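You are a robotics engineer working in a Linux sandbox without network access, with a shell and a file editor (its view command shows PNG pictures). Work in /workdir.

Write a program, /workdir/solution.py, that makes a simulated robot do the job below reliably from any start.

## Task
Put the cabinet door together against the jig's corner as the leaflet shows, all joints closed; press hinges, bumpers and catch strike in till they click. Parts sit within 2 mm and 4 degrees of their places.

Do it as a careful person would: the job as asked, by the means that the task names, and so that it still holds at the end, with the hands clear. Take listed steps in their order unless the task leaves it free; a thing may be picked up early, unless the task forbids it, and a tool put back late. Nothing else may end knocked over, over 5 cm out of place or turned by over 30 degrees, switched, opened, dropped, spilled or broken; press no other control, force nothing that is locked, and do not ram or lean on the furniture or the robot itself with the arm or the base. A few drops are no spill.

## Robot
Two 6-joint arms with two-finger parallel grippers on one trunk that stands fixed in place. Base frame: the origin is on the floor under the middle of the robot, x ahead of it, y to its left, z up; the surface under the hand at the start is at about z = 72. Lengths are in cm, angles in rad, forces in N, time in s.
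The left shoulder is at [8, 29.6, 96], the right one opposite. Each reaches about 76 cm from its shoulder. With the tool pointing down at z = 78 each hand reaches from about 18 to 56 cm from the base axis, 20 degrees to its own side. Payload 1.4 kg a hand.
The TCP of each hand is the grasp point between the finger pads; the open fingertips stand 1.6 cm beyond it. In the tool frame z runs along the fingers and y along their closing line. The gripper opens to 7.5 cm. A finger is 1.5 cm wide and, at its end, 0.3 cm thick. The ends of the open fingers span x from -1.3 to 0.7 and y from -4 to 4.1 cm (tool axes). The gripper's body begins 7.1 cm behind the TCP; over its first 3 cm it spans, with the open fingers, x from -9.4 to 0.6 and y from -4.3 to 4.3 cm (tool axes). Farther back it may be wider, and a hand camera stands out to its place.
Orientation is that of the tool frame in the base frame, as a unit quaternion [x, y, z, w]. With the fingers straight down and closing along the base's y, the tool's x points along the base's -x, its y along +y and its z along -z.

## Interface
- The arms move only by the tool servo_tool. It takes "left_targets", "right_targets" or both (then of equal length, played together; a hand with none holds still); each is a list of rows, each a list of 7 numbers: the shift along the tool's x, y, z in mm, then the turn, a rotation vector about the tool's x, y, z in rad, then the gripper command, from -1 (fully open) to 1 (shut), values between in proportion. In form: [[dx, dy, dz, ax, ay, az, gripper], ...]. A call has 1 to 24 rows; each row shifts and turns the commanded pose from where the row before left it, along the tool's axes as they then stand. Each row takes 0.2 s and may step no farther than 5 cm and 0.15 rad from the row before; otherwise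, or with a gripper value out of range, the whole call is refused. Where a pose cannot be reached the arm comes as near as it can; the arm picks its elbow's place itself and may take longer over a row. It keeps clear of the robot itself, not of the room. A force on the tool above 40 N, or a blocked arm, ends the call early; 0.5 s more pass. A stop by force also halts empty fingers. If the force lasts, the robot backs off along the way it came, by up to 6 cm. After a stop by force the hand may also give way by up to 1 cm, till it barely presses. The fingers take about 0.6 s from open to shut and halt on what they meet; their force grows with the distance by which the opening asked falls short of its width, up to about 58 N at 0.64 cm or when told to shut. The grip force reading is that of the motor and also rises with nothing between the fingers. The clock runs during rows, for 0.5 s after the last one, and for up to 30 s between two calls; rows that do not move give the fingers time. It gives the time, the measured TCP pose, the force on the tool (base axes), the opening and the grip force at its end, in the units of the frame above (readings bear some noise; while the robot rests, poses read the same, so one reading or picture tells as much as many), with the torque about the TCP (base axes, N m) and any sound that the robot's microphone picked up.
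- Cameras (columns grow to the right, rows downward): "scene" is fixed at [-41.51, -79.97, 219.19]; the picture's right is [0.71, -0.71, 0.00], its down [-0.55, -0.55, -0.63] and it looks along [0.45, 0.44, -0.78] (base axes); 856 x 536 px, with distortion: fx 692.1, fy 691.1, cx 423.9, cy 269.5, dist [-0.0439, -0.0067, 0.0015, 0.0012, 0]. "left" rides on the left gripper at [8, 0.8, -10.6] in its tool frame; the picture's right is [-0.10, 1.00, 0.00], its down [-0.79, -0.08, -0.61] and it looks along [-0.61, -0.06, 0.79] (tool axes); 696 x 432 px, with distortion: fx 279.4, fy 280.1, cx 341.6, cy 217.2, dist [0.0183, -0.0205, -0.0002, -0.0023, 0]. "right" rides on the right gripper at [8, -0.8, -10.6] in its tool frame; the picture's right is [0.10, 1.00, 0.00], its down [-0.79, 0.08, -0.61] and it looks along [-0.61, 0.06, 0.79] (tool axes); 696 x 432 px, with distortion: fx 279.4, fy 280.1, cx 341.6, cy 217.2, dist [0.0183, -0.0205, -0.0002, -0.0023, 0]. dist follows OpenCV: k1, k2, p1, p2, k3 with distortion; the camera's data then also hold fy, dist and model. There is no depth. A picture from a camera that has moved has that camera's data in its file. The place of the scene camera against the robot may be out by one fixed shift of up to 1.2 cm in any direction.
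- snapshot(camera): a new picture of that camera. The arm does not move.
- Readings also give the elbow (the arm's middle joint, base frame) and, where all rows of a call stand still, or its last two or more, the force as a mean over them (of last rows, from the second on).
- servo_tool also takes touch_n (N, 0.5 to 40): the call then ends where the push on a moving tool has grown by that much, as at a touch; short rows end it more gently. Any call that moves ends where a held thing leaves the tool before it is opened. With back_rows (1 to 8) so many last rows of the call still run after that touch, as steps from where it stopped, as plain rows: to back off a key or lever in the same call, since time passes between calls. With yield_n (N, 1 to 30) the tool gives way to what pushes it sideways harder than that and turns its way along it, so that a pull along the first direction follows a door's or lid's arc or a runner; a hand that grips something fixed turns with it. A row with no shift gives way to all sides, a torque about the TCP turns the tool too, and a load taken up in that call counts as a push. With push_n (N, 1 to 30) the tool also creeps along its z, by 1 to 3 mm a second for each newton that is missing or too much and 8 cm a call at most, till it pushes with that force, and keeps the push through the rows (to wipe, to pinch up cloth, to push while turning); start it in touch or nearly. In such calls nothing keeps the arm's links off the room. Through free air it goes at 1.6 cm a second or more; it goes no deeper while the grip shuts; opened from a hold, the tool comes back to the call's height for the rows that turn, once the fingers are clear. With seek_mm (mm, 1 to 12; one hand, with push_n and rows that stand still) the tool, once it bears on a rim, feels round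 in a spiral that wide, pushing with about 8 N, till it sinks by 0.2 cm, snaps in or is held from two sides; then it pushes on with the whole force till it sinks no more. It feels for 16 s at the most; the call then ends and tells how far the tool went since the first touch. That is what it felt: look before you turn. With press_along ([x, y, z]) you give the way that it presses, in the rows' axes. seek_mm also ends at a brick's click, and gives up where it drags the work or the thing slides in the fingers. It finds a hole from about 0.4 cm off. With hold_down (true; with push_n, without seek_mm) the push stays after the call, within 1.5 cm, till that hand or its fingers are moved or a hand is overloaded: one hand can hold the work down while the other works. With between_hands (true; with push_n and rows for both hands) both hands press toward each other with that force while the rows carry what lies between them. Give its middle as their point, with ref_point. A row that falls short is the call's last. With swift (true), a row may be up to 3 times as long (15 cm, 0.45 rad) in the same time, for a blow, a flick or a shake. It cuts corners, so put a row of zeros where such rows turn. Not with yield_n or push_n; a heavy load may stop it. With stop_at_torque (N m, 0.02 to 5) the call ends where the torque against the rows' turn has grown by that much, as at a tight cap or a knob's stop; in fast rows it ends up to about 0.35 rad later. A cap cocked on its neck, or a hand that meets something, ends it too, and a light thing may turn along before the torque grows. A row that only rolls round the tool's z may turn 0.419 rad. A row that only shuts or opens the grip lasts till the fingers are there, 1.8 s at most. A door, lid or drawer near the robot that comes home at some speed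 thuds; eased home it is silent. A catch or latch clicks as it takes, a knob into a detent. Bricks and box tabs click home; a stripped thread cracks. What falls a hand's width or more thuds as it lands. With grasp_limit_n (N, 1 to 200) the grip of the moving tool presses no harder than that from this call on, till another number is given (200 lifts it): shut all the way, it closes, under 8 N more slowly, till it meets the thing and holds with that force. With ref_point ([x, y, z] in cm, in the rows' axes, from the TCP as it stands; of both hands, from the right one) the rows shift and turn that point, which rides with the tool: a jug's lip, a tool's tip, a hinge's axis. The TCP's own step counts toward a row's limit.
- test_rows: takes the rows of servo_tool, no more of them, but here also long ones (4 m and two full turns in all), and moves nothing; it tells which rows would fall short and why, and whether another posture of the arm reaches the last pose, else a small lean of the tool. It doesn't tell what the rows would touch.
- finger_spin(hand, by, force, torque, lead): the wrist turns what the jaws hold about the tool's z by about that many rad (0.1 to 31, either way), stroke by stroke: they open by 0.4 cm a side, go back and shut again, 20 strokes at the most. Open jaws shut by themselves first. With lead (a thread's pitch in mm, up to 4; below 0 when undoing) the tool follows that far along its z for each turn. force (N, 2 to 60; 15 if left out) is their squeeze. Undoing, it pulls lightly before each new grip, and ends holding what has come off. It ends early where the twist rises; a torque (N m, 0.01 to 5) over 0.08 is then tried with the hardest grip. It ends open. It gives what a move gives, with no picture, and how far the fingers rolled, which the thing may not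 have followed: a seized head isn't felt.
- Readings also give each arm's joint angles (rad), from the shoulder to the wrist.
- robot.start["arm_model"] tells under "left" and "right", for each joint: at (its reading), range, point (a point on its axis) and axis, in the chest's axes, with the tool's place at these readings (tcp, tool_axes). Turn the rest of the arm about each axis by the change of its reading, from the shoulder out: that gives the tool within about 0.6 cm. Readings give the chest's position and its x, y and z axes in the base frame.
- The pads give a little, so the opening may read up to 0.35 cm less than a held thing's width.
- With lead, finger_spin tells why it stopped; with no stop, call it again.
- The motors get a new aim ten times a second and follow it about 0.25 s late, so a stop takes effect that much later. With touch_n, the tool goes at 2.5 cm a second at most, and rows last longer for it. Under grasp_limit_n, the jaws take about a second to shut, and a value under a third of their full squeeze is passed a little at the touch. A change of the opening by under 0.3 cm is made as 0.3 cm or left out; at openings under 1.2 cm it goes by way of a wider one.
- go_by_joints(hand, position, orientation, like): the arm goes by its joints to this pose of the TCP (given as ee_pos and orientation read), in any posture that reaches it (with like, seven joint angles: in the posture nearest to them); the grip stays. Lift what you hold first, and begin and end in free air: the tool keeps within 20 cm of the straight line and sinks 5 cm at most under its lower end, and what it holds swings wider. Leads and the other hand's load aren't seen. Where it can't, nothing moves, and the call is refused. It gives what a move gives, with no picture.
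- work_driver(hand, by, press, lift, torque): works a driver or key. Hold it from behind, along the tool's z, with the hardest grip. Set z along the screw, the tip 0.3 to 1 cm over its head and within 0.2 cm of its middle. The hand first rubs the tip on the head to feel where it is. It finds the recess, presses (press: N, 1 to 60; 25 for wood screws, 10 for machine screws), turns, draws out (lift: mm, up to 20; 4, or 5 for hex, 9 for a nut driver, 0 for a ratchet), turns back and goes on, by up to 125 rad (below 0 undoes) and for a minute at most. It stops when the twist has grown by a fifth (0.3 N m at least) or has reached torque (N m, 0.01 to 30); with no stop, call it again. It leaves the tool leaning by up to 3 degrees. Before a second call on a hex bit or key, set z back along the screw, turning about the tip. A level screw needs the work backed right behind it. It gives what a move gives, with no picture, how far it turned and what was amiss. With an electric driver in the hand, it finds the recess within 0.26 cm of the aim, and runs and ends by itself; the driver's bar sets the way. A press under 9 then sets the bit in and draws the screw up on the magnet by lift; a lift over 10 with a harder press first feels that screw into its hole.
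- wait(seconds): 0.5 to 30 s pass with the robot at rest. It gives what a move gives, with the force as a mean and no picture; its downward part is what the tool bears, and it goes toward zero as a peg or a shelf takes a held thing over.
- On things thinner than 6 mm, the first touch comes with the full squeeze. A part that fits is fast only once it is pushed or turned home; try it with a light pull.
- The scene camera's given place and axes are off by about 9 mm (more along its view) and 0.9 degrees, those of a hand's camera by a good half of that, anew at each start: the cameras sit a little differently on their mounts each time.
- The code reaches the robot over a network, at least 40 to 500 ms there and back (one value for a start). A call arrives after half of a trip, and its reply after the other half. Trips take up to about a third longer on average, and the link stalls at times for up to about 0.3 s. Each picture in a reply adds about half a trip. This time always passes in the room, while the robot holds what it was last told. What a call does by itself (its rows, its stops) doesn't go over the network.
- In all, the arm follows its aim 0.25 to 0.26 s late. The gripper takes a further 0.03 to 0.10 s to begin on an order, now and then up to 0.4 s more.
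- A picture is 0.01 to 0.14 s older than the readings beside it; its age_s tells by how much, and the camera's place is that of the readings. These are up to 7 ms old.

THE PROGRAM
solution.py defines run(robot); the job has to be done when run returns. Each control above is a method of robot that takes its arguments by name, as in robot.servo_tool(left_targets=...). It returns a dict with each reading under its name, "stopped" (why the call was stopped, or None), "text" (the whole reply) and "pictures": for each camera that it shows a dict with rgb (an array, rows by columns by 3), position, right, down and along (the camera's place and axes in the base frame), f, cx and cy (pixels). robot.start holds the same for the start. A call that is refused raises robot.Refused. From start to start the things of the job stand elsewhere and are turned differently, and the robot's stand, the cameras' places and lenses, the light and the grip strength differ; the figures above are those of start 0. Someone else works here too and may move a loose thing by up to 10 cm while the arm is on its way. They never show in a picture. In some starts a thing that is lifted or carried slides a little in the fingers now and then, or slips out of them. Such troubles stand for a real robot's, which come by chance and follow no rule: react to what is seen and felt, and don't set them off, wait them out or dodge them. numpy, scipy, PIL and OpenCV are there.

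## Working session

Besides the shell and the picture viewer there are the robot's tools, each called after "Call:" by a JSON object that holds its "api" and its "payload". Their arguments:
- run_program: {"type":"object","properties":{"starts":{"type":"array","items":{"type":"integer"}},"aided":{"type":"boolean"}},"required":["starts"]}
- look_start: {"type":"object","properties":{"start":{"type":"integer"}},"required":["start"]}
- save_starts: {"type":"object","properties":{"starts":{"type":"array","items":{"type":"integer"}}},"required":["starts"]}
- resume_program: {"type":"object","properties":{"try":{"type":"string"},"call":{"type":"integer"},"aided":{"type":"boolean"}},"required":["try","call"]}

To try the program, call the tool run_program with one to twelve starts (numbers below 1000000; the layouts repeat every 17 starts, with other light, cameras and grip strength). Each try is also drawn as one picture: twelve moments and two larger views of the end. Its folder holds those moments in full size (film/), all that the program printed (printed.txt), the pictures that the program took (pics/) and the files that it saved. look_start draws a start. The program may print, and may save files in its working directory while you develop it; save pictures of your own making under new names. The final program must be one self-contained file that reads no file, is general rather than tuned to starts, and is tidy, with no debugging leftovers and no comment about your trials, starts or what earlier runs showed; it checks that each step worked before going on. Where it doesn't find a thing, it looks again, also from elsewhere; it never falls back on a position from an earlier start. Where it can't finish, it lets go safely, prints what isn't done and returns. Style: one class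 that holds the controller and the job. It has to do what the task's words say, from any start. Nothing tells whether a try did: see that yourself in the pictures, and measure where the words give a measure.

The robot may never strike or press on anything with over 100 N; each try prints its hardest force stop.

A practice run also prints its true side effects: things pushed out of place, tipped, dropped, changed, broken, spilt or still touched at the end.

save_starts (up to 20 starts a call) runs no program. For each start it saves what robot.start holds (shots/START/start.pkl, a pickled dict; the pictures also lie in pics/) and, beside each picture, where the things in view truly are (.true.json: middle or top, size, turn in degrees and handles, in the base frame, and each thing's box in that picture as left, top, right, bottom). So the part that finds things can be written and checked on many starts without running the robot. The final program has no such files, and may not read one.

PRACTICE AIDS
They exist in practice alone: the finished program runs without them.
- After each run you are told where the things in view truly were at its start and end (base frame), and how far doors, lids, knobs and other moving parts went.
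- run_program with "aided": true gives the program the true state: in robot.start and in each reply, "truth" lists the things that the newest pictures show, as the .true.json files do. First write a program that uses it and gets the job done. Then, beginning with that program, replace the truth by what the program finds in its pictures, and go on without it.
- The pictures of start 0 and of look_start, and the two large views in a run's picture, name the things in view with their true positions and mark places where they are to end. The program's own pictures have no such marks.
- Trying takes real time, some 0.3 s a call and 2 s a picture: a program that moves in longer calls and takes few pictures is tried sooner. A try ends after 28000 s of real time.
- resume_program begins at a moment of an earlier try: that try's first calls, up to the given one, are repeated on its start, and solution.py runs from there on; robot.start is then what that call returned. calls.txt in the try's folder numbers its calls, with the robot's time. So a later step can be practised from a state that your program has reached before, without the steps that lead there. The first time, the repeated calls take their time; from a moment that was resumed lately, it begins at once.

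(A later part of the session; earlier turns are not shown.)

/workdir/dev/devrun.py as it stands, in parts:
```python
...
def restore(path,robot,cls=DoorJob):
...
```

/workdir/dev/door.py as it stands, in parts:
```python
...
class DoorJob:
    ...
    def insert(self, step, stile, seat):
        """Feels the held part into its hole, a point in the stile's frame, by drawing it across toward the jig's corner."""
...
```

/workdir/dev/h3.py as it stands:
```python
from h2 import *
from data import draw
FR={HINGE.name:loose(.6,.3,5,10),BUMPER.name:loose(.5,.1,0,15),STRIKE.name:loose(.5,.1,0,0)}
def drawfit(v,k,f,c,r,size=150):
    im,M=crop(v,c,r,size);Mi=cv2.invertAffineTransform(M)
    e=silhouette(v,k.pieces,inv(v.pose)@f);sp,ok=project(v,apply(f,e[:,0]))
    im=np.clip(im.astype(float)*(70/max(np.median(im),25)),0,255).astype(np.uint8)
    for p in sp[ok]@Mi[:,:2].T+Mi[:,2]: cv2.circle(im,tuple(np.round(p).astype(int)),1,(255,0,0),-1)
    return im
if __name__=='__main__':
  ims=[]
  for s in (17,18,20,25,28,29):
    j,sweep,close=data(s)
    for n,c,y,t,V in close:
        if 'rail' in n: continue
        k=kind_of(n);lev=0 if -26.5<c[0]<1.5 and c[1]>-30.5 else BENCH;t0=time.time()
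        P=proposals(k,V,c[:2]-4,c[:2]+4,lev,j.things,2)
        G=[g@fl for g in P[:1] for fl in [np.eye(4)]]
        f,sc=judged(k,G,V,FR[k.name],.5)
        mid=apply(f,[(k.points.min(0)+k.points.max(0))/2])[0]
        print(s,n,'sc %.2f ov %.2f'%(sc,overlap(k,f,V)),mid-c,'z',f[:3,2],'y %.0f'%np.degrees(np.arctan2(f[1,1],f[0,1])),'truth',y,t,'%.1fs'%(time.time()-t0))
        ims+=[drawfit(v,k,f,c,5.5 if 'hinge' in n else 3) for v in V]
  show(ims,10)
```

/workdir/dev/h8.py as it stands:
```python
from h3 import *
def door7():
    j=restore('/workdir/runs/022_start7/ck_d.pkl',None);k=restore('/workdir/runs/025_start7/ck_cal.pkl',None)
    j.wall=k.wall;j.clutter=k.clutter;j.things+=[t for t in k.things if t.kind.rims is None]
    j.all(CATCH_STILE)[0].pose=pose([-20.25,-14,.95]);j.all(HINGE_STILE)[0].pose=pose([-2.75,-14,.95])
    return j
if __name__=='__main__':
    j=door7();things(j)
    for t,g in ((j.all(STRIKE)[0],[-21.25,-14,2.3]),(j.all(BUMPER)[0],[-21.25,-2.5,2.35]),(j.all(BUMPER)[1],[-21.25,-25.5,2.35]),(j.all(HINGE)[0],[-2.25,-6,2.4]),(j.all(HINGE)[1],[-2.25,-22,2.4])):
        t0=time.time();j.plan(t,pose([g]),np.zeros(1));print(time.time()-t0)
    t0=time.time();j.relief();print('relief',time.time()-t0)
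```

```bash
cd /workdir/dev && cat > /tmp/a.py <<'E'
from devrun import *
import glob
for f in sorted(glob.glob('/workdir/runs/037_start3[45]/ck_*.pkl'))[-2:]:
    j=restore(f,None);print(f);print(j.reply['text']);print({k:v for k,v in j.reply.items() if k!='text'}.keys())
E
PYTHONPATH=. python3 /tmp/a.py; tail -30 ../runs/039*/printed.txt | cut -c1-260; cat p5.py; cat lg.sh
```

```text
POSE 58 14 -17 20 slow [0.3  1.17 0.95 0.67 1.57 0.  ]
[15] STOPPED stopped in row 5 (left hand): the arm was blocked (hand on something outside); the commanded pose is now the measured one []
False dt 2.4 F [1.2, 0.1, 0.2] d [0.13 0.03 0.19]
POSE 58 14 -17 20 fast [0.3  1.17 0.95 0.67 1.57 0.  ]
[31] STOPPED stopped in row 4 (left hand): the force on the tool passed its limit at 45 N (the readings are from after the stop); the commanded pose is now the measured one []
False dt 2.3 F [-3.0, 1.3, 2.0] d [ 0.06 -0.08  0.13]
POSE 58 14 -17 20 fast0 [0.3  1.17 0.95 0.67 1.57 0.  ]
[47] STOPPED stopped in row 6 (left hand): the arm was blocked (hand on something outside); the commanded pose is now the measured one []
False dt 2.7 F [7.2, -1.5, 0.2] d [-0.08 -0.11  0.16]
POSE 60 14 -17 26 fast [ 0.29  1.15  1.02  0.52  1.57 -0.01]
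[63] STOPPED stopped in row 8 (left hand): the arm was blocked (hand on something outside); the commanded pose is now the measured one []
[66] STOPPED stopped in row 8 (left hand): the arm was blocked (hand on something outside); the commanded pose is now the measured one []
False dt 3.0 F [4.9, -1.0, 0.8] d [-1.3   0.35 -0.42]
POSE 58 14 -17 20 push [0.3  1.17 0.95 0.67 1.57 0.  ]
stopped in row 12 (left hand): the arm was blocked (hand on something outside); the commanded pose is now the measured one [3.9, -1.4, 2.0] 0.0, 1.0]]
stops so far: 6, the hardest at 45 N
stopped in row 12 (left hand): the arm was blocked (hand on something outside); the commanded pose is now the measured one
None [-8.7, 3.6, 26.0] 0.0, 1.0]]
stops so far: 6, the hardest at 45 N
None [-6.7, 1.6, 26.8] 8, -0.0001, 1.0]]
stops so far: 6, the hardest at 45 N
0 dt 10.5 F [-1.4, 0.6, 3.3] d [ 0.43 -0.17 -0.02]
# whole job, plans only
from p2 import *
DoorJob.note=lambda s,*w:print('  ',*w)
for n in ('travel','descend','set_fingers','move','touch','relax','lift','find_again'): setattr(DoorJob,n,lambda s,*a,**k:0)
DoorJob.drag=lambda s,t,sh:(print('   DRAG',sh),s.fingertips_on(t,t.pose[:3,3]+Z,t.pose[:3,3]+Z+sh),shift_to(t,pose(sh)@t.pose))
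def pick(s,t,step): s.h=t; return True
DoorJob.pick=pick
DoorJob.put=lambda s,a,f:setattr(s.h,'pose',f)
DoorJob.gauge=lambda s,t,a:0
def push(s,t,goal,way,force):
    tr=(goal-t.pose)[:3,3]@way; s.behind(t,way,tr); shift_to(t,pose(tr*way)@t.pose)
    if way[0]: t.pose=pose((goal-t.pose)[2,3]*Z)@t.pose
DoorJob.push=push
DoorJob.insert=lambda s,*a:0
DoorJob.bear_down=lambda s,*a:0
DoorJob.release=lambda s,*a:0
DoorJob.press=lambda s,t,st:s.fingertips_on(t,*apply(t.pose,[[0.6*(t.kind is HINGE),0,t.kind.points[:,2].max()-.2]]))
DoorJob.attempt=lambda s,step,t,*d:step(t,*d)
DoorJob.choose=(lambda f:lambda s,k,g:f(s,k,g) if s.all(k) else s.things.append(thing_at(k,pose([-15,15,.2]))) or f(s,k,g))(DoorJob.choose)
for i in map(int,sys.argv[1:]):
    j=synth(i,False);print('layout',i,CORN[i],flush=True); j.clutter[(j.clutter<4)]=BENCH; j.anchors=j.things[:1]; t0=time.time()
    for t in j.things: t.home=False
    try:
        j.clear_jig(); j.build(); j.fit_hardware(); j.close_up()
    except RuntimeError as e: print('FAIL',e)
    print('cpu %.0f'%(time.time()-t0),'rss',resource.getrusage(0).ru_maxrss//1024,flush=True)
#!/bin/sh
# lg.sh run t0 t1
awk -v a=$2 -v b=$3 '{ if (match($0,/^\[[0-9]+\]/)) t=substr($0,2,RLENGTH-2)+0; if (t>=a && t<=b && $0!="") print }' /workdir/runs/$1/printed.txt | sed 's/  */ /g; s/\[ /[/g; s/ \]/]/g; s/-0\. /0 /g; s/-0\.\]/0]/g; s/0\. /0 /g' | cut -c1-${4:-200}Traceback (most recent call last):
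  File "/tmp/a.py", line 1, in <module>
    from devrun import *
  File "/workdir/dev/devrun.py", line 3, in <module>
    import numpy as np,cv2
ModuleNotFoundError: No module named 'cv2'
```

```bash
cd /workdir/dev && cat p2.py | head -60; grep -h -A3 "plan plank" ../runs/037_start{35,37,39,45,50}/printed.txt | grep -v "^--" | cut -c1-200 | head -40
```

```text
from h8 import *
import copy
CORN=[(46.4,23.8),(56.4,18.8),(56.4,18.8),(61.4,18.8),(51.4,13.8),(46.4,28.8),(46.4,13.8),(51.4,13.8),(51.4,28.8),(51.4,28.8),(56.4,33.8),(46.4,33.8),(51.4,23.8),(51.4,23.8),(51.4,23.8),(51.4,33.8),(51.4,23.8)]
LAY=pickle.load(open('/workdir/dev/lay.pkl','rb'))
def hw_pose(n,c,y,t):
    if n=='hinge': k=HINGE; f=turned(Z,y+90)@k.rests[int(t>45)]
    elif n=='bumper': k=BUMPER; f=turned(Z,y)@k.rests[0]
    else: k=STRIKE; f=k.rests[0]
    m=apply(f,[k.middle])[0]; lev=0 if -26.5<c[0]<1.5 and -30.5<c[1]<1.5 else BENCH
    return k,pose([c[0]-m[0],c[1]-m[1],lev])@f
def synth(i,door=True):
    j=door7(); j.things=[t for t in j.things if t.kind.rims is not None and t.kind is not BLOCK and (door or t.kind in (JIG,LEAFLET))]
    for a in j.arms: a.state[24:30]=[-CORN[i][0],-CORN[i][1],-72.6,0,0,0]
    for n,c,y,t in LAY[i]:
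        if n in('hinge','bumper','catch strike'): j.things.append(thing_at(*hw_pose(n,c,y,t)))
        elif not door:
            k={'plank':PLANK,'rail':RAIL,'hinge stile':HINGE_STILE,'catch stile':CATCH_STILE}[n]
            j.things.append(thing_at(k,pose([c[0],c[1],c[2]+.05])@turned(Z,y+(0 if k is RAIL else 90))))
    return j
if __name__=='__main__':
    j=door7();things(j);print();things(synth(7))
[489] plan plank r 4.5 = 1.1+2.2+1.1+0.0 GOAL [ -9.  -15.3   0.9] 1.0 z [ 0.37  0.01 -0.93] [ 0.    0.38 -0.92] cam -0.4 -0.4 w 4.4 1.9 
[489] plan plank r 4.5 = 1.1+2.2+1.1+0.0 GOAL [ -9.  -15.3   0.9] 1.0 z [ 0.37  0.01 -0.93] [ 0.    0.38 -0.92] cam -0.4 -0.4 w 4.4 1.9 
[489] plan plank r 10.2 = 4.8+4.2+1.2+0.0 GOAL [ -9.  -15.3   0.9] 1.0 z [-0.01  0.15 -0.99] [ 0.  0. -1.] cam 0.0 -0.0 w 4.4 1.1 
[489] plan plank r 4.5 = 1.1+2.2+1.1+0.0 GOAL [ -9.  -15.3   0.9] 1.0 z [ 0.37  0.01 -0.93] [ 0.    0.38 -0.92] cam -0.4 -0.4 w 4.4 1.9 
[503]   fit plank 0.94 [ 0.07  0.04  0.   -0.    0.    0.  ] [-16.18 -43.62   0.8 ]
[513]  closed 4.32 [-0.04 -0.01 -0.1   0.   -0.    0.  ]
[516]   fit plank 0.91 [ 0.06 -0.03  0.15 -0.    0.    0.  ] [-16.13 -43.67   4.86]
[592] plan plank r 3.8 = 1.1+1.5+1.2+0.0 GOAL [-13.  -15.3   0.9] 1.0 z [ 0.11  0.01 -0.99] [ 0.    0.13 -0.99] cam -0.1 -0.1 w 4.4 1.9 
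[592] plan plank r 10.2 = 4.8+4.2+1.1+0.0 GOAL [-13.  -15.3   0.9] 1.0 z [-0.01  0.15 -0.99] [ 0.  0. -1.] cam 0.0 -0.0 w 4.4 1.1 
[592] plan plank r 3.8 = 1.1+1.5+1.2+0.0 GOAL [-13.  -15.3   0.9] 1.0 z [ 0.11  0.01 -0.99] [ 0.    0.13 -0.99] cam -0.1 -0.1 w 4.4 1.9 
[601]   fit plank 0.95 [ 0.13  0.09  0.    0.   -0.   -0.  ] [-16.1  -36.1    0.78]
[608]  closed 4.32 [-0.05  0.01 -0.08 -0.   -0.    0.  ]
[612]   fit plank 0.87 [ 0.1  -0.01  0.17 -0.    0.    0.  ] [-16.15 -36.1    4.8 ]
[683] plan plank r 10.2 = 4.8+4.2+1.1+0.0 GOAL [-16.2 -16.9   0.9] 1.0 z [-0.01  0.15 -0.99] [ 0.  0. -1.] cam 0.0 -0.0 w 4.4 1.1 
[692]   fit plank 0.93 [ 0.02  0.11  0.    0.    0.   -0.01] [-19.11 -54.98   0.25]
[712]  closed 4.35 [ 0.   -0.37  0.21 -0.02  0.01  0.01]
[715]   fit plank 0.81 [ 0.06  0.05  0.63  0.   -0.05  0.  ] [-19.46 -55.03   3.42]
[461] plan plank r 5.6 = 1.1+3.4+1.1+0.0 GOAL [ -9.  -15.3   0.9] 1.0 z [ 0.41 -0.02 -0.91] [ 0.    0.5  -0.87] cam -0.4 -0.5 w 4.4 1.9 
[461] plan plank r 5.4 = 1.1+2.7+1.5+0.0 GOAL [ -9.  -15.3   0.9] 1.0 z [ 0.37 -0.   -0.93] [ 0.    0.38 -0.92] cam -0.4 -0.4 w 4.4 1.9 
[461] plan plank r 5.1 = 1.1+2.9+1.2+0.0 GOAL [ -9.  -15.3   0.9] 1.0 z [ 0.49  0.02 -0.87] [ 0.    0.5  -0.87] cam -0.5 -0.5 w 4.4 1.1 
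[461] plan plank r 5.6 = 1.1+3.4+1.1+0.0 GOAL [ -9.  -15.3   0.9] 1.0 z [ 0.41 -0.02 -0.91] [ 0.    0.5  -0.87] cam -0.4 -0.5 w 4.4 1.9 
[475]   fit plank 0.95 [ 0.12  0.09  0.   -0.    0.   -0.  ] [ -9.33 -36.18   0.63]
[481]  closed 4.32 [-0.    0.   -0.04 -0.    0.    0.  ]
[485]   fit plank 0.93 [-0.14 -0.02  0.06 -0.    0.   -0.  ] [ -9.61 -36.25   4.46]
[609] plan plank r 4.7 = 1.3+2.3+1.1+0.0 GOAL [-13.  -15.3   0.9] 1.0 z [ 0.24  0.   -0.97] [ 0.    0.26 -0.97] cam -0.2 -0.3 w 4.4 1.9 
[609] plan plank r 4.0 = 1.1+1.8+1.2+0.0 GOAL [-13.  -15.3   0.9] 1.0 z [ 0.25  0.02 -0.97] [ 0.    0.26 -0.97] cam -0.2 -0.3 w 4.4 1.9 
[609] plan plank r 4.7 = 1.3+2.3+1.1+0.0 GOAL [-13.  -15.3   0.9] 1.0 z [ 0.24  0.   -0.97] [ 0.    0.26 -0.97] cam -0.2 -0.3 w 4.4 1.9 
[618]   fit plank 0.95 [ 0.08  0.03  0.   -0.   -0.   -0.  ] [-17.65 -50.73   0.87]
[628]  closed 4.32 [-0.09  0.01  0.04  0.   -0.    0.  ]
[631]   fit plank 0.94 [ 0.02 -0.02  0.08 -0.   -0.01  0.  ] [-17.74 -50.7    4.93]
[699] plan plank r 7.5 = 2.1+4.2+1.1+0.0 GOAL [-16.2 -16.9   0.9] 1.0 z [-0.01  0.01 -1.  ] [ 0.  0. -1.] cam 0.0 -0.0 w 4.4 1.1 
[707]   fit plank 0.92 [ 0.02  0.02  0.    0.   -0.    0.  ] [-14.12 -43.47   0.78]
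[717]  closed 4.35 [ 0.02 -0.11  0.14 -0.01 -0.    0.  ]
[720]   fit plank 0.89 [-0.02  0.11  0.15  0.   -0.01  0.01] [-14.17 -43.44   4.51]
[595] plan plank r 5.6 = 1.2+2.7+1.7+0.0 GOAL [ -9.  -15.3   0.9] 1.0 z [ 0.38 -0.   -0.93] [ 0.    0.38 -0.92] cam -0.4 -0.4 w 4.4 1.9 
[595] plan plank l 4.2 = 1.5+1.5+1.1+0.0 GOAL [ -9.  -15.3   0.9] 1.0 z [-0.14 -0.01 -0.99] [ 0.    0.13 -0.99] cam 0.1 0.1 w 4.4 1.9 
[595] plan plank l 4.2 = 1.5+1.5+1.1+0.0 GOAL [ -9.  -15.3   0.9] 1.0 z [-0.14 -0.01 -0.99] [ 0.    0.13 -0.99] cam 0.1 0.1 w 4.4 1.9 
[605]   fit plank 0.95 [ 0.07 -0.29  0.   -0.   -0.   -0.01] [-16.81 -36.68   0.7 ]
[615]  closed 4.34 [-0.07  0.07 -0.11 -0.    0.    0.  ]
[618]   fit plank 0.9 [ 0.08  0.01  0.19  0.   -0.02  0.  ] [-16.76 -36.61   4.64]
```

```bash
cd /workdir/dev && cat > /tmp/a.py <<'E'
import sys; sys.path.insert(0,'/workdir/dev')
from devrun import *
import glob
for f in sorted(glob.glob('/workdir/runs/037_start3[45]/ck_*.pkl'))[-1:]:
    j=restore(f,None);print(f);print(j.reply['text']);print({k:v for k,v in j.reply.items() if k!='text'}.keys())
E
python3 /tmp/a.py; cat h8.py | head -20; grep -h -B1 -A3 "plan plank" ../runs/037_start{45,50}/printed.txt | grep -v "^--" | cut -c1-170 | grep -A3 "cam -\?0.0 \|inf" | head -30
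```

```text
/workdir/runs/037_start35/ck_h3.pkl
time: 1520.9
left_ee_pos: [25.86, 49.12, 92.52]
left_orientation: [-0.306, 0.952, -0.023, -0.002]
left_ft_force: [-0.7, 0.7, 0.6]
left_mean force: [-0.23, 0.08, -0.08]
left_moment: [0.03, 0.0, -0.02]
left_opening: 6.15
left_finger_force: 0.1
left_joint angles: [-0.768, 0.222, 0.0, 1.799, 1.143, 1.531, -0.147]
left_elbow: [11.6, 35.42, 121.8]
right_ee_pos: [35.68, 5.81, 81.67]
right_orientation: [-0.534, 0.831, 0.058, 0.144]
right_ft_force: [0.3, -0.1, -1.0]
right_mean force: [0.61, 0.31, -0.81]
right_moment: [0.01, -0.01, 0.01]
right_opening: 0.0
right_finger_force: 39.5
right_joint angles: [0.895, 0.744, 0.0, 1.456, 0.63, 1.552, -0.243]
right_elbow: [18.4, -14.49, 115.39]
chest position: [-0.02, 0.01, 96.01]
chest axes: [[1.0, 0.0, 0.0], [0.0, 1.0, 0.0], [0.0, 0.0, 1.0]]
stops so far: 1
dict_keys(['stopped', 'time', 'left_ee_pos', 'left_orientation', 'left_ft_force', 'left_mean force', 'left_moment', 'left_opening', 'left_finger_force', 'left_joint angles', 'left_elbow', 'right_ee_pos', 'right_orientation', 'right_ft_force', 'right_mean force', 'right_moment', 'right_opening', 'right_finger_force', 'right_joint angles', 'right_elbow', 'chest position', 'chest axes', 'stops so far'])
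from h3 import *
def door7():
    j=restore('/workdir/runs/022_start7/ck_d.pkl',None);k=restore('/workdir/runs/025_start7/ck_cal.pkl',None)
    j.wall=k.wall;j.clutter=k.clutter;j.things+=[t for t in k.things if t.kind.rims is None]
    j.all(CATCH_STILE)[0].pose=pose([-20.25,-14,.95]);j.all(HINGE_STILE)[0].pose=pose([-2.75,-14,.95])
    return j
if __name__=='__main__':
    j=door7();things(j)
    for t,g in ((j.all(STRIKE)[0],[-21.25,-14,2.3]),(j.all(BUMPER)[0],[-21.25,-2.5,2.35]),(j.all(BUMPER)[1],[-21.25,-25.5,2.35]),(j.all(HINGE)[0],[-2.25,-6,2.4]),(j.all(HINGE)[1],[-2.25,-22,2.4])):
        t0=time.time();j.plan(t,pose([g]),np.zeros(1));print(time.time()-t0)
    t0=time.time();j.relief();print('relief',time.time()-t0)
[762] plan plank l 3.7 = 1.2+1.4+1.1+0.0 GOAL [ -9.  -15.3   0.9] 1.0 z [-0.    0.01 -1.  ] [-0. -0. -1.] cam 0.0 -0.0 w 4.4 1.1 
[762] plan plank l 4.3 = 1.7+1.5+1.1+0.0 GOAL [ -9.  -15.3   0.9] 1.0 z [-0.13 -0.01 -0.99] [ 0.    0.13 -0.99] cam 0.1 0.1 w 4.4 1.9 
[762] plan plank l 3.7 = 1.2+1.4+1.1+0.0 GOAL [ -9.  -15.3   0.9] 1.0 z [-0.    0.01 -1.  ] [-0. -0. -1.] cam 0.0 -0.0 w 4.4 1.1 
[775]   fit plank 0.95 [ 0.07 -0.02  0.   -0.   -0.   -0.  ] [-15.61 -34.78   0.56]
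[782]  closed 4.34 [-0.04 -0.01 -0.06 -0.    0.    0.  ]
[786]   fit plank 0.91 [-0.02  0.04 -0.05  0.   -0.01 -0.  ] [-15.51 -34.83   4.32]
```

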